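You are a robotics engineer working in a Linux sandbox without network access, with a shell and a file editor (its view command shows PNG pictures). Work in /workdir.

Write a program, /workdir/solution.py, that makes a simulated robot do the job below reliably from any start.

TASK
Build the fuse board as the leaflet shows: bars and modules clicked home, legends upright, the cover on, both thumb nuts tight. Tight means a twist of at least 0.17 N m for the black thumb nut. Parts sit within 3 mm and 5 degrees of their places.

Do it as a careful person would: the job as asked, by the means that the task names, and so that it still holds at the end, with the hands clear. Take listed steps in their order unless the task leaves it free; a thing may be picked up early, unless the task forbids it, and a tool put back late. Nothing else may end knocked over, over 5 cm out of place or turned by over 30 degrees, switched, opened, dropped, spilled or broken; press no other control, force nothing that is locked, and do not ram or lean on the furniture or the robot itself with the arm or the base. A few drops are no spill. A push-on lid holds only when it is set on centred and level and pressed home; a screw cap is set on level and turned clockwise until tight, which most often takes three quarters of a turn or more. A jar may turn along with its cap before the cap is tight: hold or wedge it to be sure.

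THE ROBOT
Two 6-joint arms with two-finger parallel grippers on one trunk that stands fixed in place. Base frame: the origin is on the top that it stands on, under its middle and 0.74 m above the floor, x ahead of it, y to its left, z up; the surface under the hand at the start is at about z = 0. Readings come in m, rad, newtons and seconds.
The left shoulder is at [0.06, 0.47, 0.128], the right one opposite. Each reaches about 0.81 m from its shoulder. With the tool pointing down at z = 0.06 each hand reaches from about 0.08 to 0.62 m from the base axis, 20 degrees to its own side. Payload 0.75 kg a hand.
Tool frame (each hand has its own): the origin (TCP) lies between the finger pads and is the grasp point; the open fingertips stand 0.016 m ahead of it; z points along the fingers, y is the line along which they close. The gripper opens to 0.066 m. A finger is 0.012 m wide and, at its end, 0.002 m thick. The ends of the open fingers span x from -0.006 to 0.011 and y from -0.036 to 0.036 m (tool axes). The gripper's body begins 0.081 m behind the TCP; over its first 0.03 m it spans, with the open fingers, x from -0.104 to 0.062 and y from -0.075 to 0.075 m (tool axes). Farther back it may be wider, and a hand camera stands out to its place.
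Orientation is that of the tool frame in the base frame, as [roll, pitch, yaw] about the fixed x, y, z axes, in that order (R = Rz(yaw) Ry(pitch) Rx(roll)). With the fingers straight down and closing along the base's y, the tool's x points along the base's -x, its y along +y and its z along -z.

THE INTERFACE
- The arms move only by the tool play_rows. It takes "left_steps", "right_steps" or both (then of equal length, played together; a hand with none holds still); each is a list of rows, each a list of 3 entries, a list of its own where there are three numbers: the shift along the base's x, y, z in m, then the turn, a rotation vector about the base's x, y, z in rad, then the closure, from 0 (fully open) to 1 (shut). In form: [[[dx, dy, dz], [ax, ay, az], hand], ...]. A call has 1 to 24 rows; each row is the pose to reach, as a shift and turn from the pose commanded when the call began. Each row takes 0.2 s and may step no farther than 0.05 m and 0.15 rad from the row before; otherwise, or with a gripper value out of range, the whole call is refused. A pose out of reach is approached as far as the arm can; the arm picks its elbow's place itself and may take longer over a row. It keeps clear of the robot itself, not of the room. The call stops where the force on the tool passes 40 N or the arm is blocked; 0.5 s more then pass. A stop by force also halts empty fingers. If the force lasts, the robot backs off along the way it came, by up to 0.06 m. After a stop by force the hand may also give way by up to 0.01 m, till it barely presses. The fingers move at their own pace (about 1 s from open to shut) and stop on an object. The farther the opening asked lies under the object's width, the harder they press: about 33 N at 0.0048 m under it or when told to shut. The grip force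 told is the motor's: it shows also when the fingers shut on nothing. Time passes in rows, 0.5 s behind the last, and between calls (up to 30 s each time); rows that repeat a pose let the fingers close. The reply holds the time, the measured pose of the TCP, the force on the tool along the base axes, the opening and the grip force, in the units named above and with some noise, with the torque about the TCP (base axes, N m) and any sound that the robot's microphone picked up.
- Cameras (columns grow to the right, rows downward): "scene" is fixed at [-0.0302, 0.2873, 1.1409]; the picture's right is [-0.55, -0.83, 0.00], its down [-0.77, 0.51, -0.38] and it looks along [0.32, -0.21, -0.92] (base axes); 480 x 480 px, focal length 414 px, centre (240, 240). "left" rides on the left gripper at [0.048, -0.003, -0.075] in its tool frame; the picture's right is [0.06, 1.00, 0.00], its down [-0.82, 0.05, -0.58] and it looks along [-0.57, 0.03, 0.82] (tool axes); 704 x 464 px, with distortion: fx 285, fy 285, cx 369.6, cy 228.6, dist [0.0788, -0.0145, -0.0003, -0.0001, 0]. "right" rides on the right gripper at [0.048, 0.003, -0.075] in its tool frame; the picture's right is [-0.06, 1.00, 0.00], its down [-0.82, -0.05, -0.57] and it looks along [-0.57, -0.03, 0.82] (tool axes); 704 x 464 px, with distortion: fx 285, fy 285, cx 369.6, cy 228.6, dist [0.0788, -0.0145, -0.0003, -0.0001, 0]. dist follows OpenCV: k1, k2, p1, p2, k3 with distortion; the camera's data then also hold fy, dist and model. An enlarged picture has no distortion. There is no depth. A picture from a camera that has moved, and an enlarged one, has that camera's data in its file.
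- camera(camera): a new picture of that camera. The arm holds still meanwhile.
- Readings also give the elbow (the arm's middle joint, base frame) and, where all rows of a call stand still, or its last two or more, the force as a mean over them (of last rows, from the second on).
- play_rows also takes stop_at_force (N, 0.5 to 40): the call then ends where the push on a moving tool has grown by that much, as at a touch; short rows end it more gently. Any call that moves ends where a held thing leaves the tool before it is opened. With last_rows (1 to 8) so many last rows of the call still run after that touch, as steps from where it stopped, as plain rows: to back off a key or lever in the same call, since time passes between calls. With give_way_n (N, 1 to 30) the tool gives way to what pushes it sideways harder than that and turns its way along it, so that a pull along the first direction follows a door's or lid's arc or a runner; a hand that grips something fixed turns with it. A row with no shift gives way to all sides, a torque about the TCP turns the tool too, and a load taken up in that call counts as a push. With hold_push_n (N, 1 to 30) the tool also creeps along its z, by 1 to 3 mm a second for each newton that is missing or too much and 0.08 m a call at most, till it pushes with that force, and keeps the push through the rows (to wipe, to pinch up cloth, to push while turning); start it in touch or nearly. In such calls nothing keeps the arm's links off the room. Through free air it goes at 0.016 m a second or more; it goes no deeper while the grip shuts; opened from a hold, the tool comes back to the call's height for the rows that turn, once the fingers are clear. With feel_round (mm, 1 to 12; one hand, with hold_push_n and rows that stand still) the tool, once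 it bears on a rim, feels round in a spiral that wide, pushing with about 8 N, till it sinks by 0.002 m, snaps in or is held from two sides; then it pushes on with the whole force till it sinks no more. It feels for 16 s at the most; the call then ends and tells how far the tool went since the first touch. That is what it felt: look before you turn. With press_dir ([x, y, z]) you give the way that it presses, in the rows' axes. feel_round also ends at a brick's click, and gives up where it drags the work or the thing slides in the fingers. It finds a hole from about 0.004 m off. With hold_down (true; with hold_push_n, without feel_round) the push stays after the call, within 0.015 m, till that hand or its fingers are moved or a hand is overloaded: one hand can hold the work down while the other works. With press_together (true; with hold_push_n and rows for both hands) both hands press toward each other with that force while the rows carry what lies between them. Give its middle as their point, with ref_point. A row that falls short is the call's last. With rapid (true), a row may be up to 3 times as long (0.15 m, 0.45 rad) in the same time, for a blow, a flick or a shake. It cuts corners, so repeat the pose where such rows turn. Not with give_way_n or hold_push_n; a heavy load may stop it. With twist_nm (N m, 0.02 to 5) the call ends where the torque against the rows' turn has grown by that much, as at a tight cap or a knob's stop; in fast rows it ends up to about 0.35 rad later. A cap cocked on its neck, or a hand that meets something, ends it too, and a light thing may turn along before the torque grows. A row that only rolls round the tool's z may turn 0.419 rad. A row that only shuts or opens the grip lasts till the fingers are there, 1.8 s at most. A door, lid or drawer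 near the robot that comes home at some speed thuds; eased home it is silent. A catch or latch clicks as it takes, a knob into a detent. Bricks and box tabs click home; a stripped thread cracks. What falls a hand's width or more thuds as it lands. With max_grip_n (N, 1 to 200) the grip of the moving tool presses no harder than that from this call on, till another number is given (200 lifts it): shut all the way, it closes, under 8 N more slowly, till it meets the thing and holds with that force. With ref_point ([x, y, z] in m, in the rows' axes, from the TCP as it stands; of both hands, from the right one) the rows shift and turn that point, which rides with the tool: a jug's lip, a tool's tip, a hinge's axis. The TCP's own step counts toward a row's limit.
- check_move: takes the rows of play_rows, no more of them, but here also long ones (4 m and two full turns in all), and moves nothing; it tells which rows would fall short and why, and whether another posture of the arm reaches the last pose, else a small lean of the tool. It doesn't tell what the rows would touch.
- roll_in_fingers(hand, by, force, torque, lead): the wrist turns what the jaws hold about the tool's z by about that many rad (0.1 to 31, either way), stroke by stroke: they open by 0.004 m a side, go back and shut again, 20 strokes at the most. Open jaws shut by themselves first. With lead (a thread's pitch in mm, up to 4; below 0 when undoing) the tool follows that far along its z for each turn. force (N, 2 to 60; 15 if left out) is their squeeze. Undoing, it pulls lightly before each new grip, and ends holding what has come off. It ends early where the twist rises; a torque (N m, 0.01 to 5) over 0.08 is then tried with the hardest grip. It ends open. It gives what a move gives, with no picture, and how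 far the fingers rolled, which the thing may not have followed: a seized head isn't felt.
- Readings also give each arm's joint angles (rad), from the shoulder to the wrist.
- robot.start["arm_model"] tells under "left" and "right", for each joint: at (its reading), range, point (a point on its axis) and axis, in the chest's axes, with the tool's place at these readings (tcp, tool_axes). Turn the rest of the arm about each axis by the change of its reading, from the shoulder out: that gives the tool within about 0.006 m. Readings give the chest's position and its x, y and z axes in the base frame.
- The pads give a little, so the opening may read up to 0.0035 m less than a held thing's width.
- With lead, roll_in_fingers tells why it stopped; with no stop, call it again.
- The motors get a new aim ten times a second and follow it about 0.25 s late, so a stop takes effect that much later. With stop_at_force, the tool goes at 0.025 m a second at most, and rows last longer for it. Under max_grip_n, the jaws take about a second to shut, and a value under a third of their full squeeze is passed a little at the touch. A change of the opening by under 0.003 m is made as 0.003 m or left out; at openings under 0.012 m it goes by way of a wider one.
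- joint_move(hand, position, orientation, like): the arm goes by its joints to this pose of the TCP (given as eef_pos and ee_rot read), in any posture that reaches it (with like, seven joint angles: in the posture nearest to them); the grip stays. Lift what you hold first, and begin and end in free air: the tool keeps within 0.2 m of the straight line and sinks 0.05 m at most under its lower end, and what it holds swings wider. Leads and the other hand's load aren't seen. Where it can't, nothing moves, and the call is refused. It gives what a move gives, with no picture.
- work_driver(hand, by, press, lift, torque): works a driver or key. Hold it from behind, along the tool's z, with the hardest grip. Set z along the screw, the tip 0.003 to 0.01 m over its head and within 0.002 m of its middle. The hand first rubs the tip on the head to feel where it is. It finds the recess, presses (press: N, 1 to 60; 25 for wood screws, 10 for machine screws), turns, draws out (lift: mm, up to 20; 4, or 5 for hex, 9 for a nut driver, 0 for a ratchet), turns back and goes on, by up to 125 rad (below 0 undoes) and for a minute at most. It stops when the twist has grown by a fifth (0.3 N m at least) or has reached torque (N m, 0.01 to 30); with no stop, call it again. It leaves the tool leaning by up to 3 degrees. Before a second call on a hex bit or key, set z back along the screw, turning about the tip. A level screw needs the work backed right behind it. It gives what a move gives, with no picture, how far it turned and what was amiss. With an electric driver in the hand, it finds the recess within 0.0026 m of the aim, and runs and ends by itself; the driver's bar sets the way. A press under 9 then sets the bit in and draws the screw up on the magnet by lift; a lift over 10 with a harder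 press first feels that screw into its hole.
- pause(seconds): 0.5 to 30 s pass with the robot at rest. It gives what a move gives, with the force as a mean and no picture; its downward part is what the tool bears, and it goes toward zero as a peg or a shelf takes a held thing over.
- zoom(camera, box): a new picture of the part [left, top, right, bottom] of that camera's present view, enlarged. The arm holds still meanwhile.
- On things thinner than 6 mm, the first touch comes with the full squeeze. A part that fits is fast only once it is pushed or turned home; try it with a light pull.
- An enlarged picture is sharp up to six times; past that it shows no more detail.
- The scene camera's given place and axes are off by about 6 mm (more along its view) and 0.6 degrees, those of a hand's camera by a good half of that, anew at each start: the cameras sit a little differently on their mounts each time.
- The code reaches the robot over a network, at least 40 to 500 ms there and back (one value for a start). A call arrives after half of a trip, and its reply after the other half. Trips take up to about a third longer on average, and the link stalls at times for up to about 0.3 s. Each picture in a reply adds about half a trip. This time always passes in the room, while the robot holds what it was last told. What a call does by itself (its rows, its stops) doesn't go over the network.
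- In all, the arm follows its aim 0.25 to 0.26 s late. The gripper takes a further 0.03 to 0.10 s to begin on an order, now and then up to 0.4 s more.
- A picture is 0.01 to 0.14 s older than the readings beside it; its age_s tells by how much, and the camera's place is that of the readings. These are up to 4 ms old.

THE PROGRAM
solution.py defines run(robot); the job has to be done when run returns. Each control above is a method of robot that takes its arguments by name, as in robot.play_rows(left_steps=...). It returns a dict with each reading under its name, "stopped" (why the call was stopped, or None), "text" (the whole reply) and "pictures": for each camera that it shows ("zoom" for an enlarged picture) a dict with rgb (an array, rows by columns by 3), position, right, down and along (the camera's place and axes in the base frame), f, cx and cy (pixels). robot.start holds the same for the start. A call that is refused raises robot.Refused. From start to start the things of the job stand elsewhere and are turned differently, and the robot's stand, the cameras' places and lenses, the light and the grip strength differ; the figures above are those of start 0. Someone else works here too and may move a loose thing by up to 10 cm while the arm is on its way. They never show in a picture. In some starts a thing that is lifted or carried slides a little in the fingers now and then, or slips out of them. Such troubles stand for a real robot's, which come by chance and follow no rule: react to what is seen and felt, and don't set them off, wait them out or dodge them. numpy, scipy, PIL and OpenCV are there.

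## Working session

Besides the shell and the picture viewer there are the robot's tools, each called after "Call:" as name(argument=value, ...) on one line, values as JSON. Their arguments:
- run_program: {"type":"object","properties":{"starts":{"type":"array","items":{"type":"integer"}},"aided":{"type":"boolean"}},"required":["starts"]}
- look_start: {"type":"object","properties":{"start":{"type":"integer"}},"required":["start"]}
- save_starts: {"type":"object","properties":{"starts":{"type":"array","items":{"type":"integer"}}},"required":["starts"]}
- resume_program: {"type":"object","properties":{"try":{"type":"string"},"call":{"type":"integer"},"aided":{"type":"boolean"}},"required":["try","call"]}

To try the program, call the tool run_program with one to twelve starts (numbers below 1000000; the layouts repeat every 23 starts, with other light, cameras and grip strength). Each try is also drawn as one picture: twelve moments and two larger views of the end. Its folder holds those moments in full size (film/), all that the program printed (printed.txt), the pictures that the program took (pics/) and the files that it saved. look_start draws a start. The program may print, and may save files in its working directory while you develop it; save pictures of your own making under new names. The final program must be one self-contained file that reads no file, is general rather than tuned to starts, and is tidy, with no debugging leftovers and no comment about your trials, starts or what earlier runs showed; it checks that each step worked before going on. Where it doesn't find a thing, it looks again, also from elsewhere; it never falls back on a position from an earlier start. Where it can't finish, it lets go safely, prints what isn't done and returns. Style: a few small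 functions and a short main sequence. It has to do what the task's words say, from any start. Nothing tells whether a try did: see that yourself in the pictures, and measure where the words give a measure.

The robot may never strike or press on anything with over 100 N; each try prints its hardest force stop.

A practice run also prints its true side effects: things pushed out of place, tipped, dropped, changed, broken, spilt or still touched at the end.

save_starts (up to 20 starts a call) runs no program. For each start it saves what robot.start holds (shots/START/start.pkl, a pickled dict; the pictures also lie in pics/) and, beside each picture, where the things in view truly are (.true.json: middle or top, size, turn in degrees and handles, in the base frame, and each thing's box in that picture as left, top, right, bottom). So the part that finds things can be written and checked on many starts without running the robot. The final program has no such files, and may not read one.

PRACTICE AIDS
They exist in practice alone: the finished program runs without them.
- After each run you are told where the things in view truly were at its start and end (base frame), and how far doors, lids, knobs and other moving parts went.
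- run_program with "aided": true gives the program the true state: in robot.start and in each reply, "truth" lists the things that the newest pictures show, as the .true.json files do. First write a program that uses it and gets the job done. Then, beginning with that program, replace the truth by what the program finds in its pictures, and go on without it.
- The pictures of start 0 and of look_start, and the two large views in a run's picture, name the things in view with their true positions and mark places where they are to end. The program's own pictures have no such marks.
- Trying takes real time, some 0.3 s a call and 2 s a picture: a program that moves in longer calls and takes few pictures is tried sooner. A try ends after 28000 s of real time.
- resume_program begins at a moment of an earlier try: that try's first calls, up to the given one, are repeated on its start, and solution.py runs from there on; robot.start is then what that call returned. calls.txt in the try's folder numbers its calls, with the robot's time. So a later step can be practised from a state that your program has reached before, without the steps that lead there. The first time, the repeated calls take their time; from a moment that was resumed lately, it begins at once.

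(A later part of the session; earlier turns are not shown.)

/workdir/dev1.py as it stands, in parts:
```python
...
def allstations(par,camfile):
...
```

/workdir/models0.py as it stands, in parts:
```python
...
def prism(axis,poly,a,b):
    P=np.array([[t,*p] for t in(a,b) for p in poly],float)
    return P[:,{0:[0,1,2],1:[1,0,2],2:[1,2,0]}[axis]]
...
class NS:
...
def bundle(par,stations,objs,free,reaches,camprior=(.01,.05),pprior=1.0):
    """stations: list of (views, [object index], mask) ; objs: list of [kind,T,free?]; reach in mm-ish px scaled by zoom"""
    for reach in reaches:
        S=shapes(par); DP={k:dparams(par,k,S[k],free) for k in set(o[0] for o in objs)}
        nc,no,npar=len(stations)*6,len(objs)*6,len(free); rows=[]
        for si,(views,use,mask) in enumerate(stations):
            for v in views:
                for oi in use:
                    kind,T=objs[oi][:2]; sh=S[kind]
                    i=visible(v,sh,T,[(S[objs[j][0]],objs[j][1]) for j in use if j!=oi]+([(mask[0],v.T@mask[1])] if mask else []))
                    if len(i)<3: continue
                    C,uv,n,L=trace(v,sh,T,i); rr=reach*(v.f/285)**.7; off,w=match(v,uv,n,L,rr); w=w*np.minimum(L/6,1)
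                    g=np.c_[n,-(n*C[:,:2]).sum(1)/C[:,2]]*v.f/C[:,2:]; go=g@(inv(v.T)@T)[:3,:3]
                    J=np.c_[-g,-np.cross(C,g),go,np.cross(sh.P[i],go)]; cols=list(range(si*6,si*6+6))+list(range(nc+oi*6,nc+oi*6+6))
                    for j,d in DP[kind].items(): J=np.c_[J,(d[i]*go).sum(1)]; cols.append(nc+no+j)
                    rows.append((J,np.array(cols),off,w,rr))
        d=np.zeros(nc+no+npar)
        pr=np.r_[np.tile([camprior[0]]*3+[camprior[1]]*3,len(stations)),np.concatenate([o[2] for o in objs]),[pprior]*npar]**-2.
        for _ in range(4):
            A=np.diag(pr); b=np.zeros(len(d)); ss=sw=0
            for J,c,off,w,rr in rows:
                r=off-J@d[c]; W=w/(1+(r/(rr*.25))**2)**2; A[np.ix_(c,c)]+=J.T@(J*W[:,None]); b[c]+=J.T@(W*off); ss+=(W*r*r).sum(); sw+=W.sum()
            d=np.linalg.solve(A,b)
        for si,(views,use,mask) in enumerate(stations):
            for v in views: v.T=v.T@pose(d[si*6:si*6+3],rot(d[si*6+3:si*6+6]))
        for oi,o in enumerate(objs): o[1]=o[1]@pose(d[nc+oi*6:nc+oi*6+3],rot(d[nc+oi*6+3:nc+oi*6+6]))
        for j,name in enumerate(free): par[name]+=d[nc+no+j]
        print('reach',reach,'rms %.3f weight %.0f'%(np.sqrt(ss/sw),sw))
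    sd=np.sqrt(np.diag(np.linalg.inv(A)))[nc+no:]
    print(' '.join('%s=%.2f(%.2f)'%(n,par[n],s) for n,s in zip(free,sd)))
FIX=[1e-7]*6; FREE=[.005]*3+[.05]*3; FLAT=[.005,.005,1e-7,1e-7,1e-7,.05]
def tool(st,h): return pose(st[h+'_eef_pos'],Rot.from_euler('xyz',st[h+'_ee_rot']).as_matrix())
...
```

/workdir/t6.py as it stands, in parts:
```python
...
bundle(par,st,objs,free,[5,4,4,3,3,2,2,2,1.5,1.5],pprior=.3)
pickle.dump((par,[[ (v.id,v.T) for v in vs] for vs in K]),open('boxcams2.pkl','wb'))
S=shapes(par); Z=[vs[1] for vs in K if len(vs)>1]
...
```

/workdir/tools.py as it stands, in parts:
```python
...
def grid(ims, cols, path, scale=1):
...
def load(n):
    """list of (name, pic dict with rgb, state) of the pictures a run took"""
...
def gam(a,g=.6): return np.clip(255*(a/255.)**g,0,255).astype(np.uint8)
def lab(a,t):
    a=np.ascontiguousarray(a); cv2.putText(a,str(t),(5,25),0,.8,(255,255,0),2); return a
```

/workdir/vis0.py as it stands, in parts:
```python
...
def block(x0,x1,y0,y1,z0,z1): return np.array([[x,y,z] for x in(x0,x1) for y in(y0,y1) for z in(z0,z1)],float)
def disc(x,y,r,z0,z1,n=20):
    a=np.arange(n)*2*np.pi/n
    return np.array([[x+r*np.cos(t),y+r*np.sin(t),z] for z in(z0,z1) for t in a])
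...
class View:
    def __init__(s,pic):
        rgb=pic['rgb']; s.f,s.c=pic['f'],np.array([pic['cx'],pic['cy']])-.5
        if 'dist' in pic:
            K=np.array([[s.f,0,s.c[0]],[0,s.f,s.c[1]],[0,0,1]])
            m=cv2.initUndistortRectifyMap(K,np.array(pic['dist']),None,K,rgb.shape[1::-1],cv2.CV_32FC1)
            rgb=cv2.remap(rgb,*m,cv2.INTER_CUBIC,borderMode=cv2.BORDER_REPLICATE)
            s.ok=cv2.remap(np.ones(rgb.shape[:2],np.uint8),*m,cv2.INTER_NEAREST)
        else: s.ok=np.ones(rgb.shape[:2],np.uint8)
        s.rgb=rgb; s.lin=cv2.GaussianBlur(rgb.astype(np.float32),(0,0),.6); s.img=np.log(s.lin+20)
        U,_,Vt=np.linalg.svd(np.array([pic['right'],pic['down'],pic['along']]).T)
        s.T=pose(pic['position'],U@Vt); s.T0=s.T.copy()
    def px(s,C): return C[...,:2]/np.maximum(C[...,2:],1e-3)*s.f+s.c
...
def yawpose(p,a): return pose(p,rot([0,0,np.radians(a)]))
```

View /workdir/v/a.png

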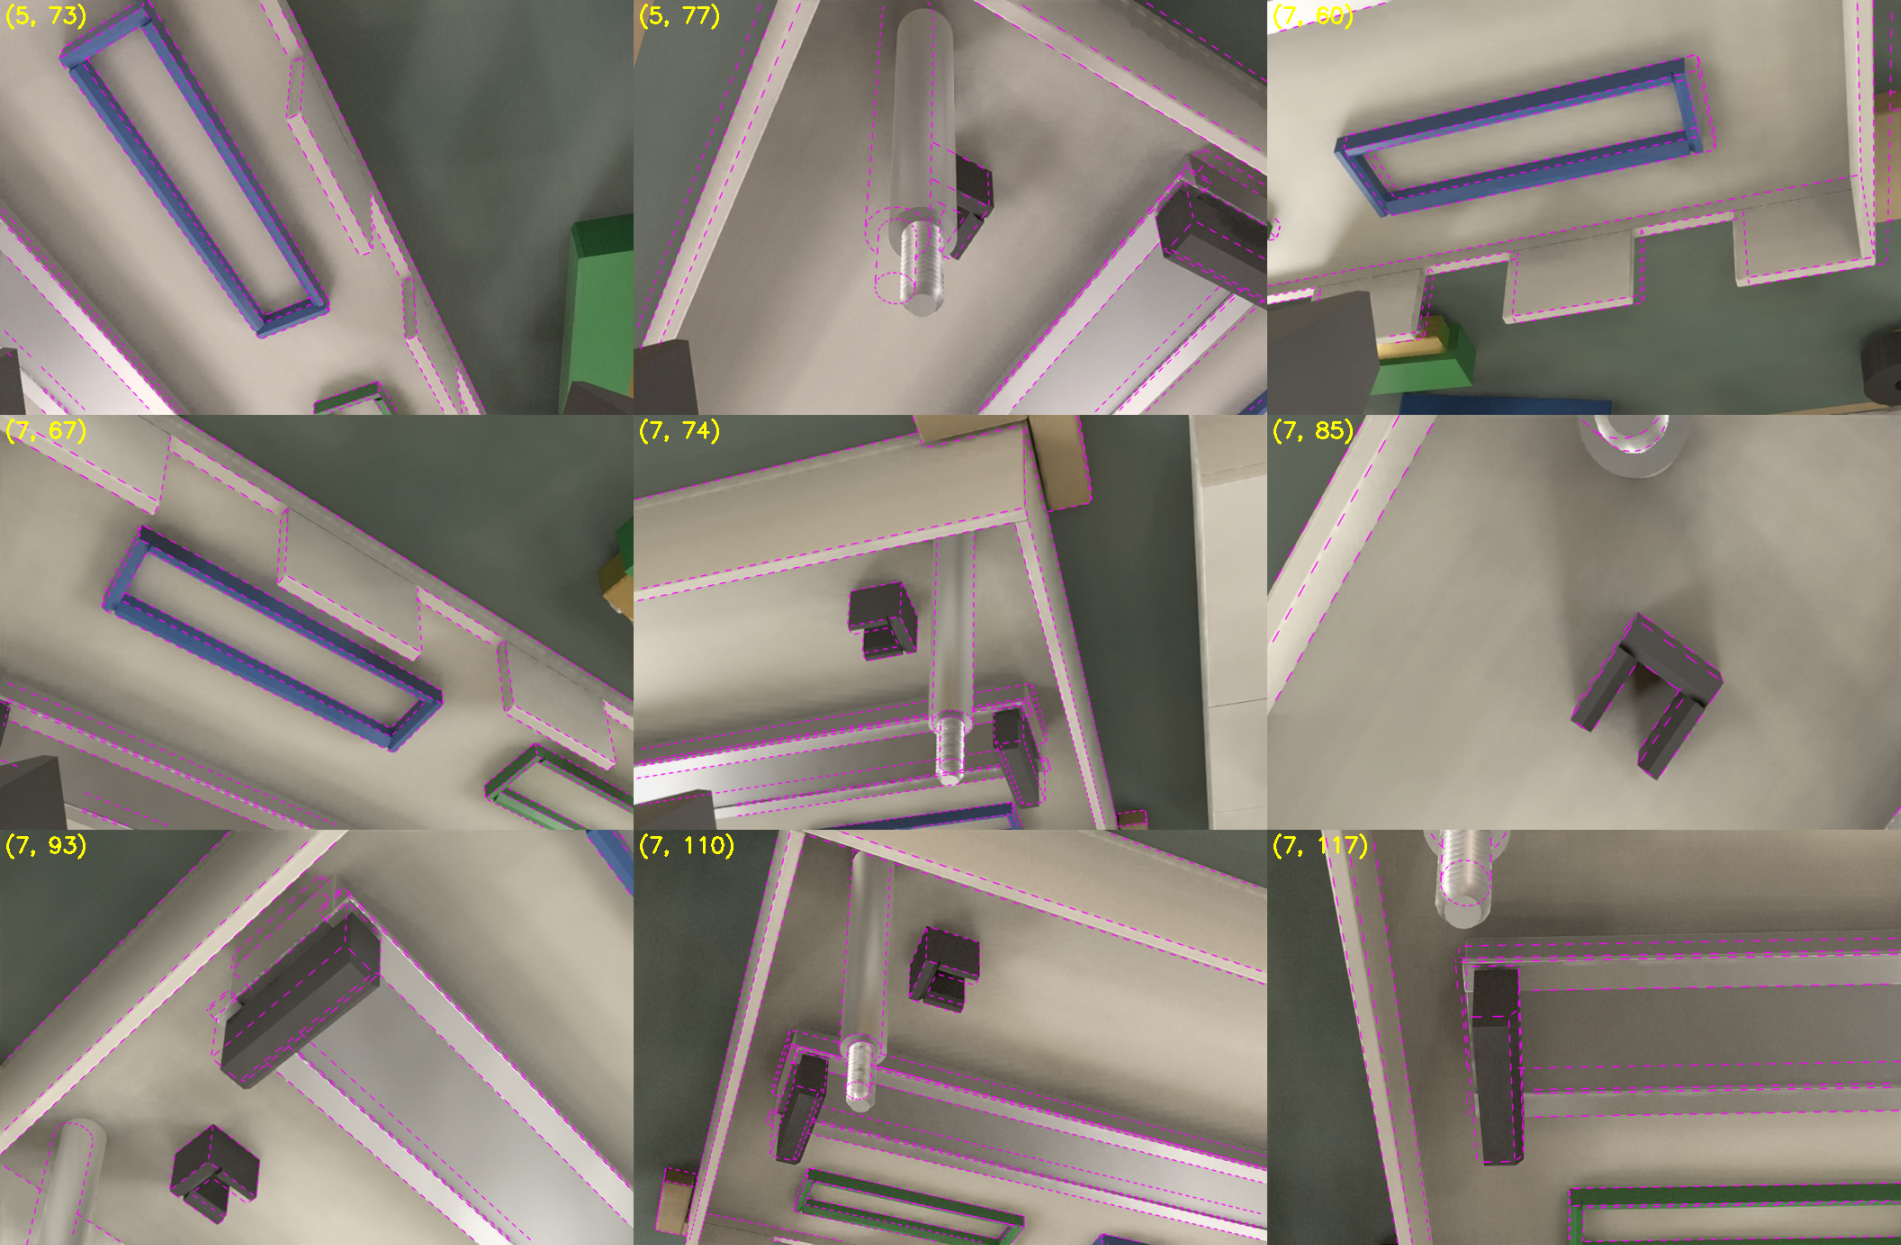

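```bash
cd /workdir; cat > src/a_head.py <<'E'
"""Builds the fuse board: grommets, bars, busbar, modules, cover and thumb nuts.

Every thing has a model of convex pieces whose edges are fitted to the pictures. The box is the
yardstick: the arms and the cameras are calibrated against it, and each part is steered by sight.
"""
import itertools
from functools import lru_cache

import cv2
import numpy as np
from scipy.ndimage import gaussian_filter1d
from scipy.spatial import ConvexHull
from scipy.spatial.transform import Rotation

MM, DEG = 1e-3, np.pi / 180
X, Y, Z = np.eye(3)


# ---------------------------------------------------------------- poses

def rot(vector):
    return cv2.Rodrigues(np.asarray(vector, float))[0]


def turn_of(T):
    return Rotation.from_matrix(T[..., :3, :3]).as_rotvec()


def pose(p=(0, 0, 0), R=np.eye(3)):
    T = np.eye(4)
    T[:3, :3], T[:3, 3] = R, p
    return T


def inv(T):
    return pose(-T[:3, :3].T @ T[:3, 3], T[:3, :3].T)


def apply(T, points):
    return points @ T[:3, :3].T + T[:3, 3]


def moved(T, step):
    """T shifted by step[:3] and turned about its own origin by step[3:], both in the outer axes."""
    return pose(T[:3, 3] + step[:3], rot(step[3:]) @ T[:3, :3])


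def shifted(T, shift):
    return pose(T[:3, 3] + shift, T[:3, :3])


def gap(A, B):
    """The step that moves pose A to pose B."""
    return np.r_[B[:3, 3] - A[:3, 3], turn_of(B[:3, :3] @ A[:3, :3].T)]


def apart(A, B):
    """Distance and angle between two poses."""
    return np.linalg.norm(gap(A, B).reshape(2, 3), axis=1)


def spread(shift_mm, turn_deg, axes=np.eye(3)):
    """Covariance of a pose from its standard deviations along and about the given axes."""
    A = np.kron(np.eye(2), axes[:3, :3]) * np.r_[np.ones(3) * shift_mm * MM, np.ones(3) * turn_deg * DEG]
    return A @ A.T

E
cat > src/b_shape.py <<'E'

# ---------------------------------------------------------------- models

COLOURS = dict(white=(1, 1, 1), mat=(.42, .49, .45), wood=(.95, .8, .6), black=(.26, .26, .26), blue=(.24, .4, .72),
               green=(.28, .6, .32), red=(.92, .28, .24), yellow=(1, .84, .2), purple=(.55, .3, .7),
               orange=(1.05, .58, .3), brass=(.85, .68, .38), grey=(.7, .7, .7), copper=(.85, .5, .3),
               hole=(.1, .1, .1), steel=(.8, .8, .8), unknown=(.5, .5, .5))
PAINT = {name: k for k, name in enumerate(COLOURS)}
LOG_COLOUR = np.log(np.array(list(COLOURS.values())) + .08)
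TO_TINT = np.array([[1, 1, 1], [3, 0, -3], [-2, 4, -2]]).T / 3


class Shape:
    """Convex pieces, given as (corners in mm, colour), with points along their edges."""

    def __init__(self, pieces, step=3):
        self.corners = [np.asarray(c, float) * MM for c, _ in pieces]
        self.paint = np.array([PAINT[colour] for _, colour in pieces])
        planes, edges = [], []
        for k, corners in enumerate(self.corners):
            hull = ConvexHull(corners)
            eq = hull.equations
            planes.append(eq[np.unique(eq.round(5) + 0., axis=0, return_index=True)[1]])
            for (i, m), j in np.ndenumerate(hull.neighbors):
                if j > i and eq[i, :3] @ eq[j, :3] < .9999:
                    ia, ib = np.delete(hull.simplices[i], m)
                    a, b = corners[ia], corners[ib]
                    n = max(1, round(np.linalg.norm(b - a) / step / MM))
                    edges += [[*(a + (b - a) * t), *(b - a) / n, *eq[i, :3], *eq[j, :3], k, ia, ib, t]
                              for t in (np.arange(n) + .5) / n]
        self.planes, self.first = np.vstack(planes), np.cumsum([0] + [len(p) for p in planes[:-1]])
        edges = np.array(edges)
        P, n1, n2 = edges[:, :3], edges[:, 6:9], edges[:, 9:12]
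        a, b, c = (self.paint_at(P + n * .1 * MM) for n in (2 * n1 - n2, 2 * n2 - n1, n1 + n2))
        flush = (c < 0) & (np.maximum(a, b) == self.paint[edges[:, 12].astype(int)])
        self.edges = edges[~flush & (np.minimum(a, b) < 0)]
        every = np.vstack(self.corners)
        self.low, self.high = every.min(0), every.max(0)
        self.middle, self.radius = (self.low + self.high) / 2, np.linalg.norm(self.high - self.low) / 2

    def outside(self, points):
        """How far the points lie outside each piece."""
        return np.maximum.reduceat(points @ self.planes[:, :3].T + self.planes[:, 3], self.first, axis=1)

    def paint_at(self, points):
        d = self.outside(points)
        return np.where(d.min(1) < 0, self.paint[d.argmin(1)], -1)

    def cast(self, origin, rays):
        """Distance along each ray to the shape, and the paint that it meets."""
        slope = (self.planes[:, :3] @ rays.T).astype(np.float32) + np.float32(1e-12)
        t = -(self.planes[:, :3] @ origin + self.planes[:, 3]).astype(np.float32)[:, None] / slope
        enter = np.maximum.reduceat(np.where(slope < 0, t, 0), self.first)
        enter[enter >= np.minimum.reduceat(np.where(slope > 0, t, np.inf), self.first)] = np.inf
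        return enter.min(0), self.paint[enter.argmin(0)]

E
cat > src/d_vision.py <<'E'

# ---------------------------------------------------------------- vision

class View:
    """A picture without distortion, with the pose T of its camera."""

    def __init__(self, picture):
        rgb, self.f = picture["rgb"], picture["f"]
        self.centre = np.array([picture["cx"], picture["cy"]]) - .5
        self.free = np.ones(rgb.shape[:2], np.uint8)
        if "dist" in picture:
            K = np.array([[self.f, 0, self.centre[0]], [0, self.f, self.centre[1]], [0, 0, 1]])
            maps = cv2.initUndistortRectifyMap(K, np.array(picture["dist"]), None, K, rgb.shape[1::-1], cv2.CV_32FC1)
            rgb = cv2.remap(rgb, *maps, cv2.INTER_CUBIC, borderMode=cv2.BORDER_REPLICATE)
            self.free = cv2.remap(self.free, *maps, cv2.INTER_NEAREST)
        self.free[:2] = self.free[-2:] = self.free[:, :2] = self.free[:, -2:] = 0
        self.rgb, self.image = rgb, cv2.GaussianBlur(rgb.astype(np.float32), (0, 0), .7) + 14
        axes = np.array([picture["right"], picture["down"], picture["along"]]).T
        self.T = pose(picture["position"], Rotation.from_matrix(axes).as_matrix())

    def pixels(self, in_camera):
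        return in_camera[..., :2] / np.maximum(in_camera[..., 2:], 1e-3) * self.f + self.centre

    def project(self, points):
        return self.pixels(apply(inv(self.T), points))

    def rays(self, uv):
        rays = np.c_[(uv - self.centre) / self.f, np.ones(len(uv))] @ self.T[:3, :3].T
        return rays / np.linalg.norm(rays, axis=1, keepdims=True)

    def sees(self, uv):
        u, v = np.clip(uv.round(), 0, np.array(self.free.shape[::-1]) - 1).astype(int).T
        return self.free[v, u].T > 0

    def colours(self, uv):
        uv = uv.astype(np.float32)
        return cv2.remap(self.image, uv[..., 0], uv[..., 1], cv2.INTER_LINEAR, borderMode=cv2.BORDER_REPLICATE)

    def hide(self, hulls):
        """Masks the convex hulls of these sets of points, given in the camera's frame."""
        for points in hulls:
            if points[:, 2].min() > 2 * MM:
                cv2.fillConvexPoly(self.free, cv2.convexHull(self.pixels(points).clip(-9e3, 9e3).astype(np.int32)), 0)


def cast(origin, rays, things):
    """Distance, paint and index of what each ray meets first among things, a list of (shape, pose)."""
    far, paint, index = np.full(len(rays), np.inf), np.full(len(rays), PAINT["unknown"]), np.full(len(rays), -1)
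    for k, (shape, T) in enumerate(things):
        to = apply(T, shape.middle) - origin
        near = np.flatnonzero(to @ to - np.maximum(rays @ to, 0) ** 2 < shape.radius ** 2)
        if len(near):
            t, p = shape.cast(apply(inv(T), origin), rays[near] @ T[:3, :3])
            first = t < far[near]
            far[near[first]], paint[near[first]], index[near[first]] = t[first], p[first], k
    return far, paint, index


def outline(view, things, others, most=700):
    """The edge points of things that the view shows: place, pixel, normal, length and the expected contrast."""
    eye, rows = view.T[:3, 3], []
    for shape, T in things:
        P, t, n1, n2 = apply(T, shape.edges[:, :3]), *(shape.edges[:, k:k + 3] @ T[:3, :3].T for k in (3, 6, 9))
        front1, front2 = ((P - eye) * n1).sum(1) < 0, ((P - eye) * n2).sum(1) < 0
        shown = np.where((n1 * n2).sum(1) > .9, front1 != front2, front1 | front2)
        shown &= ((P - eye) @ view.T[:3, 2] > .02) & view.sees(view.project(P))
        rows.append(np.c_[P, t, np.arange(len(P))][shown])
    rows = np.vstack(rows)
    stride = max(1, len(rows) / most)
    P, t, ids = np.split(rows[np.arange(0, len(rows) - .5, stride).astype(int)], [3, 6], axis=1)
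    uv = view.project(P)
    along = view.project(P + t / 2) - view.project(P - t / 2)
    length = np.linalg.norm(along, axis=1) + 1e-9
    normal = along[:, ::-1] * [-1, 1] / length[:, None]
    far, paint, _ = cast(eye, view.rays(np.vstack([uv, uv - 1.5 * normal, uv + 1.5 * normal])), things + others)
    keep = far[:len(P)] > np.linalg.norm(P - eye, axis=1) - .6 * MM
    _, before, after = paint.reshape(3, -1)
    contrast = (LOG_COLOUR[after] - LOG_COLOUR[before]) @ TO_TINT
    contrast[np.maximum(before, after) >= PAINT["steel"]] = 0
    return [a[keep] for a in (P, uv, normal, length, contrast, length * stride, ids[:, 0].astype(int))]


def edge_peaks(view, uv, normal, length, contrast, reach):
    """Strength and offset of the fitting edges met along each normal, in cells of half a pixel."""
    offsets = np.arange(-2 * reach - 2, 2 * reach + 3) / 2
    along = normal[:, ::-1] * [1, -1] * np.minimum(length, 12)[:, None]
    line = uv[:, None] + normal[:, None] * offsets[:, None]
    profile = sum(view.colours(line + a * along[:, None]) for a in (-.33, 0, .33))
    level = gaussian_filter1d(profile, 8, axis=1)[:, 1:-1]
    change = (profile[:, 2:] - profile[:, :-2]) / level @ TO_TINT
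    size, expected = np.linalg.norm(change, axis=2), np.linalg.norm(contrast, axis=1, keepdims=True)
    agree = np.einsum("nkc,nc->nk", change, contrast) / (size * expected + 1e-9)
    sure = np.clip(expected / .2 - 1, 0, 1)
    strength = size ** 2 / (size ** 2 + (.035 + .05 * expected) ** 2) * (sure * agree.clip(0) ** 3 + (1 - sure) * .5)
    rise = np.linalg.norm(profile[:, 2:] - profile[:, :-2], axis=2)
    a, b, c = rise[:, :-2], rise[:, 1:-1], rise[:, 2:]
    peaks = strength[:, 1:-1] * ((b >= a) & (b > c)) * view.sees(line[:, 2:-2])
    return peaks, offsets[2:-2] + np.clip((a - c) / np.minimum(a - 2 * b + c, -1e-6), -1, 1) / 4, .5 + sure[:, 0] / 2


def gather(views, things, others, pivot, cov):
    """Edge evidence for things in all views, and how each edge point moves as the things move about the pivot."""
    found = [(view, *outline(view, things, others)) for view in views]
    found = [f for f in found if len(f[1])]
    if not found:
        return None
    J = []
    for view, P, uv, normal, *_ in found:
        C = apply(inv(view.T), P)
        g = np.c_[normal, -(normal * C[:, :2]).sum(1) / C[:, 2]] * view.f / C[:, 2:] @ view.T[:3, :3].T
        J.append(np.c_[g, np.cross(P - pivot, g)])
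    J = np.vstack(J)
    scatter = np.percentile(np.sqrt(((J @ cov) * J).sum(1)), 80)
    reach = int(np.clip(2.5 * scatter + 4, 4, 60))
    peaks, offsets, trust = map(np.concatenate, zip(*(edge_peaks(f[0], *f[2:6], reach) for f in found)))
    weight = np.concatenate([np.minimum(f[6], 20) for f in found]) * trust / 20
    return J, peaks, offsets, weight, scatter


def best_step(J, peaks, offsets, weight, scatter, mean, cov):
    """The step that lays the edge points on the picture's edges: many guesses, sharpened and thinned out in turn."""
    prior, rows, middle = np.linalg.inv(cov), np.arange(len(J)), peaks.shape[1] // 2
    guesses = np.random.default_rng(0).normal(size=(int(min(40 * scatter ** 2, 3000)), 6)) @ np.linalg.cholesky(cov).T
    steps, pairs = np.vstack([np.zeros(6), mean + guesses * (scatter > 1)]), (J[:, :, None] * J[:, None]).reshape(-1, 36)
    for blur, keep in ((4, 100), (2.5, 40), (1.5, 16), (.9, 6), (.6, 3)):
        if blur > max(scatter, .9):
            continue
        near, pull = (gaussian_filter1d(a, 2 * blur, axis=1, mode="constant") * 5 * blur for a in (peaks, peaks * offsets))
        near[:, 0] = near[:, -1] = 0
        for k in range(6):
            cells = np.clip(np.rint(2 * steps @ J.T) + middle, 0, 2 * middle).astype(int)
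            support = near[rows, cells]
            w = weight * support / (support + .3)
            score = np.log1p(support / .3) @ weight - ((steps - mean) @ prior * (steps - mean)).sum(1) / 2
            order = np.argsort(-score)[:keep]
            steps, cells, support, w, score = (a[order] for a in (steps, cells, support, w, score))
            information = (w @ pairs).reshape(-1, 6, 6) / (.6 * blur) ** 2 + prior
            if k < 5:
                aim = (w * pull[rows, cells] / (support + 1e-6)) @ J / (.6 * blur) ** 2 + prior @ mean
                steps = np.linalg.solve(information, aim[..., None])[..., 0]
    return steps[0], np.linalg.inv(information[0]), w[0].sum() / weight.sum()


def fit(views, things, others, T, cov, rounds=3):
    """Moves frame T, and the things with it, onto the views' edges. Gives its pose, covariance and the share matched."""
    now, doubt, share = T, cov, 0
    for k in range(rounds):
        evidence = gather(views, [(s, now @ inv(T) @ P) for s, P in things], others, now[:3, 3], doubt if k < 1 else
                          4 * doubt + cov / 30 ** k)
        if evidence is None:
            return T, cov, 0
        step, doubt, share = best_step(*evidence, gap(now, T), cov)
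        now = moved(now, step)
    return now, doubt, share


def place_camera(views, things, others, frame, cov):
    """Corrects the pose of views taken from one spot; cov is the doubt in a frame that rides with the camera."""
    found, doubt, share = fit(views, things, others, frame, cov)
    back = frame @ inv(found)
    for view in views:
        view.T = back @ view.T
    return back @ frame, doubt, share

E
python3 - <<'E'
s=open('/workdir/src/d_vision.py').read()
s=s.replace("""    steps, pairs = np.vstack([np.zeros(6), mean + guesses * (scatter > 1)]), (J[:, :, None] * J[:, None]).reshape(-1, 36)
""","""    steps, pairs = np.vstack([np.zeros(6), guesses]), (J[:, :, None] * J[:, None]).reshape(-1, 36)
""").replace("@ np.linalg.cholesky(cov).T","@ np.linalg.cholesky(doubt).T").replace("scatter, mean, cov):","scatter, doubt, mean, cov):")
s=s.replace("""        evidence = gather(views, [(s, now @ inv(T) @ P) for s, P in things], others, now[:3, 3], doubt if k < 1 else
                          4 * doubt + cov / 30 ** k)
""","""        doubt = 4 * doubt + cov / 30 ** k if k else cov
        evidence = gather(views, [(s, now @ inv(T) @ P) for s, P in things], others, now[:3, 3], doubt)
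""").replace("best_step(*evidence, gap(now, T), cov)","best_step(*evidence, doubt, gap(now, T), cov)")
open('/workdir/src/d_vision.py','w').write(s)
E
cat > dev2.py <<'E'
from tools import *
for f in ('a_head','b_shape','d_vision'): exec(compile(open(f'/workdir/src/{f}.py').read(),f,'exec'))
from models0 import block,disc,prism,m,NS,tool,yawpose,FIX,FREE,FLAT
import models0, dev1
CN=dict(w='white',s='steel',r='steel',k='black',p='white',g='green',j='wood',m='mat',f='black',c='blue',y='brass',o='orange',u='copper',h='hole')
def boxp(p):
    o=[(block(-p.bx,p.bx,-p.by,p.by,0,p.fl),'w'),(block(-p.bx,p.bx,-p.by,-p.by+p.t,p.fl,p.H),'w'),(block(-p.bx,p.bx,p.by-p.t,p.by,p.fl,p.sz),'w'),
       (block(-p.s1+p.sw,p.s1-p.sw,p.by-p.t,p.by,p.sz,p.H),'w'),(block(-p.rx,p.rx,-p.ri,p.ri,p.fl,p.rd),'s')]
    for s in(1,-1):
        o+=[(m(block(p.bx-p.t,p.bx,-p.by+p.t,p.by-p.t,p.fl,p.H),s),'w'),(m(block(p.s1+p.sw,p.s2-p.sw,p.by-p.t,p.by,p.sz,p.H),s),'w'),(m(block(p.s2+p.sw,p.bx,p.by-p.t,p.by,p.sz,p.H),s),'w'),
            (m(block(-p.rx,p.rx,p.ri,p.rw,p.rz-1,p.rz),1,s),'r'),
            (m(prism(1,[(p.e0,p.rz),(p.e1,p.rz),(p.e1,p.rz+p.eh),(p.e0+p.ec,p.rz+p.eh),(p.e0,p.rz+p.eh-p.ed)],-p.ew,p.ew),s),'k'),
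            (m(prism(1,[(p.c2,p.fl),(p.c1,p.fl),(p.c1,p.fl+p.ch),(p.c2+p.cc,p.fl+p.ch),(p.c2,p.fl+p.ch-p.cd)],p.cy-p.cw,p.cy+p.cw),s),'k'),
            (disc(s*p.px,p.py,p.pr,p.fl,p.pz),'p'),(disc(s*p.px,p.py,p.tr,p.pz,p.tz),'s')]
        col='g' if s>0 else 'c'
        for u in(1,-1):
            o+=[(m(prism(0,[(p.ci,p.fl),(p.cw,p.fl),(p.cw,p.fl+p.ch),(p.ci+p.cc,p.fl+p.ch),(p.ci,p.fl+p.ch-p.cd)],p.c0,p.c2),s,u)+[0,p.cy,0],'k'),
                (m(prism(0,[(p.kib,p.fl),(p.kb,p.fl),(p.kb,p.fl+p.kh),(p.kib+p.kc,p.fl+p.kh),(p.kib,p.fl+p.kh-p.kd)],-p.ka,p.ka),1,u)+[s*p.kx,p.ky,0],col),
                (m(prism(1,[(p.kia,p.fl),(p.ka,p.fl),(p.ka,p.fl+p.kh),(p.kia+p.kc,p.fl+p.kh),(p.kia,p.fl+p.kh-p.kd)],-p.kb,p.kb),u)+[s*p.kx,p.ky,0],col),
                (m(block(p.jx-p.jl,p.jx,p.jy-p.jw,p.jy,0,p.jh),s,u),'j'),(m(block(p.jx-p.jw,p.jx,p.jy-p.jl,p.jy-p.jw,0,p.jh),s,u),'j')]
    return o
KIND=dict(models0.KIND); KIND['box']=boxp; KIND['table']=lambda p:[(block(-700,700,-400,500,-30,-9),'j')]
def recol(f,c): return lambda p:[(v,c if k=='c' else k) for v,k in f(p)]
for c in('red','white'): KIND[c]=recol(KIND['wide'],c)
for c in('black','purple','yellow','blue','green'): KIND[c]=recol(KIND['module'],c)
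KIND['grey']=recol(KIND['blank'],'grey'); KIND['greenbar']=recol(KIND['bar'],'green')
_c={}
def shp(par,k):
    P=KIND[k](NS(par)); key=(k,np.vstack([v for v,c in P]).tobytes())
    if key not in _c: _c[key]=Shape([(v,CN.get(c,c)) for v,c in P],{'mat':10,'table':500}.get(k,3))
    return _c[key]
def conv(vs):
    for v in vs:
        v.__class__=View; v.centre=v.c; v.free=v.ok; v.free[:2]=v.free[-2:]=v.free[:,:2]=v.free[:,-2:]=0; v.image=cv2.GaussianBlur(v.rgb.astype(np.float32),(0,0),.7)+14; del v.img,v.lin
    return vs
def draw(v,things,others=[],scale=1,g=.7,crop=None):
    a=cv2.resize(gam(v.rgb,g),None,fx=scale,fy=scale,interpolation=cv2.INTER_CUBIC)
    P,uv,n,L,c,*_=outline(v,things,others,9999); t=np.c_[n[:,1],-n[:,0]]*L[:,None]*.25
    for p,q in zip(uv-t,uv+t): cv2.line(a,tuple(np.int32(((p+.5)*scale-.5)*16)),tuple(np.int32(((q+.5)*scale-.5)*16)),(255,0,255),1,cv2.LINE_AA,4)
    if crop is not None: a=a[max(0,int(crop[1]*scale)):int(crop[3]*scale),max(0,int(crop[0]*scale)):int(crop[2]*scale)]
    return np.ascontiguousarray(a)
def dparams(par,kind,sh,free):
    E=sh.edges; k,a,b,t=E[:,12].astype(int),E[:,13].astype(int),E[:,14].astype(int),E[:,15:16]
    base=[np.asarray(v,float) for v,c in KIND[kind](NS(par))]; off=np.cumsum([0]+[len(v) for v in base])[k]; V0=np.vstack(base); out={}
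    for j,name in enumerate(free):
        q=dict(par); q[name]+=1; dV=(np.vstack([v for v,c in KIND[kind](NS(q))])-V0)*MM
        if np.abs(dV).max()>0: out[j]=dV[off+a]*(1-t)+dV[off+b]*t
    return out
def bundle(par,stations,objs,free,blurs,camprior=(.005,.02),pprior=.5):
    for blur in blurs:
        S={o[0]:shp(par,o[0]) for o in objs}; DP={k:dparams(par,k,S[k],free) for k in S}
        nc,no,npar=len(stations)*6,len(objs)*6,len(free); rows=[]
        for si,(views,use) in enumerate(stations):
            for v in views:
                for oi in use:
                    kind,T=objs[oi][:2]; sh=S[kind]
                    if kind=='table': continue
                    P,uv,n,L,con,LL,i=outline(v,[(sh,T)],[(S[objs[j][0]],objs[j][1]) for j in use if j!=oi],1500)
                    if len(i)<3: continue
                    bl=blur*(v.f/285)**.6; pk,of,tr=edge_peaks(v,uv,n,L,con,int(3*bl+2))
                    s=pk*np.exp(-.5*(of/bl)**2); j=s.argmax(1); r=np.arange(len(j)); off=of[r,j]; s=s[r,j]; w=s/(s+.3)*tr*np.minimum(LL,20)/20
                    C=apply(inv(v.T),P); g=np.c_[n,-(n*C[:,:2]).sum(1)/C[:,2]]*v.f/C[:,2:]; go=g@(inv(v.T)@T)[:3,:3]
                    J=np.c_[-g,-np.cross(C,g),go,np.cross(sh.edges[i,:3],go)]; cols=list(range(si*6,si*6+6))+list(range(nc+oi*6,nc+oi*6+6))
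                    for j,d in DP[kind].items(): J=np.c_[J,(d[i]*go).sum(1)]; cols.append(nc+no+j)
                    rows.append((J,np.array(cols),off,w,bl))
        d=np.zeros(nc+no+npar)
        pr=np.r_[np.tile([camprior[0]]*3+[camprior[1]]*3,len(stations)),np.concatenate([o[2] for o in objs]),[pprior]*npar]**-2.
        for _ in range(4):
            A=np.diag(pr); b=np.zeros(len(d)); ss=sw=0
            for J,c,off,w,bl in rows:
                r=off-J@d[c]; W=w/(1+(r/bl)**2)**2*4; A[np.ix_(c,c)]+=J.T@(J*W[:,None]); b[c]+=J.T@(W*off); ss+=(W*r*r).sum(); sw+=W.sum()
            d=np.linalg.solve(A,b)
        for si,(views,use) in enumerate(stations):
            for v in views: v.T=v.T@pose(d[si*6:si*6+3],rot(d[si*6+3:si*6+6]))
        for oi,o in enumerate(objs): o[1]=o[1]@pose(d[nc+oi*6:nc+oi*6+3],rot(d[nc+oi*6+3:nc+oi*6+6]))
        for j,name in enumerate(free): par[name]+=d[nc+no+j]
    print('rms %.3f weight %.0f'%(np.sqrt(ss/sw),sw))
    sd=np.sqrt(np.diag(np.linalg.inv(A)))[nc+no:]
    print(' '.join('%s=%.2f%s'%(n,par[n],'(%.2f)'%s if s>.1 else '') for n,s in zip(free,sd)))
E
cat > t7.py <<'E'
from dev2 import *; import time
par,cf=pickle.load(open('boxcams2.pkl','rb')); par.update(ec=3,ed=4,cc=1.5,cd=2,kc=2,kd=2,tz=75,tr=3,pr=5,rd=7,px=113,py=-73)
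B=yawpose([.305,.045,.009],-90); K=[conv(vs) for vs in dev1.allstations(par,cf)]
def relocate(show=False):
  for vs in K:
    v=vs[0]; old=v.T.copy(); t0=time.time()
    for u in vs: u.T=u.T0.copy()
    F=tool(v.state,v.hand)
    F2,cov,sh=place_camera(vs[:1],[(shp(par,'box'),B)],[(shp(par,'mat'),B),(shp(par,'table'),B)],F,spread(7,3))
    for u in vs: u.T=v.T
    if show: print(v.id,'%.2f'%sh,np.round(gap(old,v.T)/np.repeat([MM,DEG],3),1),np.round(np.sqrt(np.diag(cov))/np.repeat([MM,DEG],3),2),'%.2fs'%(time.time()-t0))
free='H t s1 s2 sw sz kx ky ka kb kh kia kib kc kd rw ri rz rx e0 e1 ew eh ec ed cy c0 c1 c2 cw ci ch cc cd px py pr pz tr tz jx jy jl jw jh by fl rd'.split()
objs=[['box',B,FIX],['table',B,FIX]]
relocate()
bundle(par,[(vs,[0,1]) for vs in K],objs,free,[1.5,1.5,1,1,.7,.7],pprior=.3)
relocate(True)
bundle(par,[(vs,[0,1]) for vs in K],objs,free,[1.5,1,1,.7,.7,.5,.5],pprior=.3)
pickle.dump((par,[[ (v.id,v.T) for v in vs] for vs in K]),open('boxcams3.pkl','wb'))
Z_=[vs[1] for vs in K if len(vs)>1]
grid([lab(draw(v,[(shp(par,'box'),B)]),v.id) for v in Z_ if v.id in((5,77),(7,60),(7,74),(7,85),(7,93),(7,117))],3,'v/a.png',.9)
E
export OMP_NUM_THREADS=1 OPENBLAS_NUM_THREADS=1; time python3 t7.py
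```

```text
rms 0.318 weight 17122
H=29.24 t=2.94 s1=29.94 s2=89.97 sw=13.12 sz=7.42 kx=58.01 ky=61.04 ka=41.53 kb=10.53 kh=4.98 kia=38.49 kib=7.49 kc=1.46 kd=1.57 rw=17.48 ri=11.54 rz=15.25 rx=119.66 e0=108.51 e1=117.88 ew=16.08 eh=12.25 ec=3.14 ed=3.57(0.14) cy=-52.07 c0=80.07 c1=94.58 c2=90.66 cw=6.61 ci=3.58 ch=11.99 cc=1.48 cd=1.52 px=112.78 py=-72.69 pr=4.99 pz=62.69 tr=2.95 tz=75.69 jx=146.46 jy=106.53 jl=33.78 jw=10.66 jh=6.07 by=95.04 fl=3.38 rd=9.78
(4, 3) 0.54 [-0.  -0.3  0.   0.  -0.   0. ] [0.18 0.42 0.14 0.1  0.06 0.04] 0.20s
(4, 9) 0.54 [ 0.3  0.6  0.1 -0.1  0.1 -0. ] [0.18 0.43 0.15 0.1  0.06 0.04] 0.11s
(4, 11) 0.51 [ 0.2  0.1  0.  -0.   0.1  0. ] [0.17 0.1  0.09 0.04 0.07 0.02] 0.12s
(4, 14) 0.51 [ 0.2  0.  -0.1  0.   0.1  0. ] [0.16 0.19 0.09 0.07 0.07 0.03] 0.12s
(5, 33) 0.49 [-0.1 -0.  -0.6 -0.1 -0.  -0. ] [0.26 0.27 0.36 0.07 0.12 0.04] 0.13s
(5, 37) 0.58 [ 0.4 -0.2  0.1  0.   0.2  0. ] [0.49 0.15 0.38 0.08 0.19 0.07] 0.14s
(5, 41) 0.46 [ 0.5 -0.5 -0.5  0.   0.2 -0.1] [0.17 0.18 0.21 0.07 0.08 0.04] 0.13s
(5, 62) 0.49 [ 0.3 -0.8  0.3  0.2  0.  -0. ] [0.46 0.21 0.21 0.06 0.12 0.03] 0.12s
(5, 65) 0.45 [ 0.9 -1.   1.   0.2  0.2  0. ] [0.31 0.27 0.4  0.08 0.11 0.04] 0.11s
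(5, 67) 0.48 [-0.1 -0.1 -0.4 -0.  -0.  -0. ] [0.3  0.21 0.26 0.07 0.1  0.03] 0.11s
(5, 70) 0.44 [ 0.4  0.1  0.2 -0.   0.1 -0. ] [0.22 0.42 0.16 0.1  0.07 0.05] 0.11s
(5, 72) 0.46 [-0.5 -0.4  0.2  0.1 -0.1 -0. ] [0.12 0.12 0.22 0.05 0.07 0.03] 0.12s
(5, 76) 0.44 [-0.  -0.3 -0.1  0.1 -0.   0. ] [0.15 0.1  0.23 0.05 0.08 0.03] 0.12s
(5, 80) 0.49 [-0.3  0.1 -0.3 -0.  -0.   0. ] [0.16 0.07 0.09 0.03 0.07 0.02] 0.13s
(5, 85) 0.48 [ 0.5  0.5  0.3 -0.1  0.1  0. ] [0.42 0.16 0.22 0.06 0.11 0.04] 0.12s
(5, 87) 0.48 [ 0.1  0.5  0.3 -0.1  0.  -0. ] [0.19 0.19 0.41 0.07 0.08 0.04] 0.14s
(5, 90) 0.45 [ 1.1  0.6 -1.2 -0.   0.3  0.1] [0.39 0.21 0.4  0.07 0.13 0.05] 0.13s
(5, 104) 0.50 [ 0.6 -0.4  0.5  0.   0.2  0. ] [0.51 0.29 0.62 0.1  0.19 0.05] 0.13s
(7, 52) 0.52 [-0.4  0.1  0.2  0.1 -0.2 -0. ] [0.32 0.3  0.61 0.16 0.19 0.05] 0.13s
(7, 56) 0.48 [ 0.3 -0.9  0.4  0.2  0.1 -0.2] [0.22 0.64 0.38 0.05 0.1  0.06] 0.10s
(7, 59) 0.48 [-0.5 -0.1 -0.3 -0.  -0.1  0.1] [0.15 0.16 0.26 0.07 0.1  0.05] 0.12s
(7, 63) 0.45 [-0.4 -0.2  1.4  0.3 -0.1  0.1] [0.19 0.25 0.27 0.04 0.07 0.06] 0.10s
(7, 66) 0.47 [ 0.1 -0.9  0.1  0.2  0.  -0.1] [0.18 0.21 0.33 0.08 0.09 0.05] 0.10s
(7, 70) 0.53 [-0.6 -0.2  0.2  0.1 -0.1  0. ] [0.14 0.12 0.13 0.05 0.07 0.02] 0.12s
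(7, 73) 0.48 [ 0.2  0.2 -0.3 -0.   0.  -0.1] [0.2  0.2  0.33 0.06 0.06 0.05] 0.11s
(7, 80) 0.48 [-1.   0.6  0.6  0.  -0.1  0.1] [0.31 0.16 0.2  0.07 0.11 0.03] 0.12s
(7, 84) 0.49 [-0.7 -0.1 -0.3  0.  -0.2  0. ] [0.17 0.12 0.17 0.05 0.08 0.02] 0.11s
(7, 87) 0.45 [ 0.3  0.2 -0.4 -0.1  0.1  0. ] [0.14 0.13 0.25 0.05 0.07 0.04] 0.12s
(7, 92) 0.48 [-0.3 -0.1  0.2  0.1 -0.   0. ] [0.25 0.16 0.25 0.09 0.11 0.04] 0.13s
(7, 97) 0.52 [ 0.6 -1.6 -0.6  0.5  0.1  0.1] [0.22 0.3  0.1  0.12 0.09 0.04] 0.12s
(7, 102) 0.53 [-0.2 -0.   0.   0.  -0.  -0. ] [0.2  0.21 0.29 0.08 0.09 0.05] 0.12s
(7, 106) 0.50 [ 0.2  0.4 -0.2 -0.1  0.1  0. ] [0.16 0.14 0.26 0.04 0.06 0.04] 0.11s
(7, 109) 0.44 [ 0.5 -0.3  0.1  0.   0.2  0.1] [0.22 0.26 0.41 0.07 0.07 0.05] 0.11s
(7, 113) 0.50 [ 0.  -0.3 -0.5  0.1  0.  -0.1] [0.34 0.18 0.21 0.07 0.1  0.03] 0.12s
(7, 116) 0.50 [-0.1  0.  -0.1  0.  -0.   0. ] [0.17 0.19 0.28 0.05 0.07 0.04] 0.13s
rms 0.250 weight 15334
H=29.16 t=2.96 s1=29.94 s2=89.97 sw=13.13 sz=7.37 kx=58.01 ky=61.04 ka=41.52 kb=10.53 kh=4.96 kia=38.47 kib=7.49 kc=1.49 kd=1.55 rw=17.48 ri=11.54 rz=15.21 rx=119.57 e0=108.49 e1=117.85 ew=16.03 eh=13.13 ec=2.79 ed=1.79(0.12) cy=-52.06 c0=80.05 c1=94.56 c2=90.64 cw=6.61 ci=3.58 ch=12.00 cc=1.49 cd=1.52 px=112.64 py=-72.19 pr=4.98 pz=62.48 tr=3.00 tz=75.59(0.10) jx=146.48 jy=106.50 jl=33.82 jw=10.65 jh=6.01 by=95.04 fl=3.34 rd=12.98
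real	0m36.442s
user	0m35.253s
sys	0m1.598s
```

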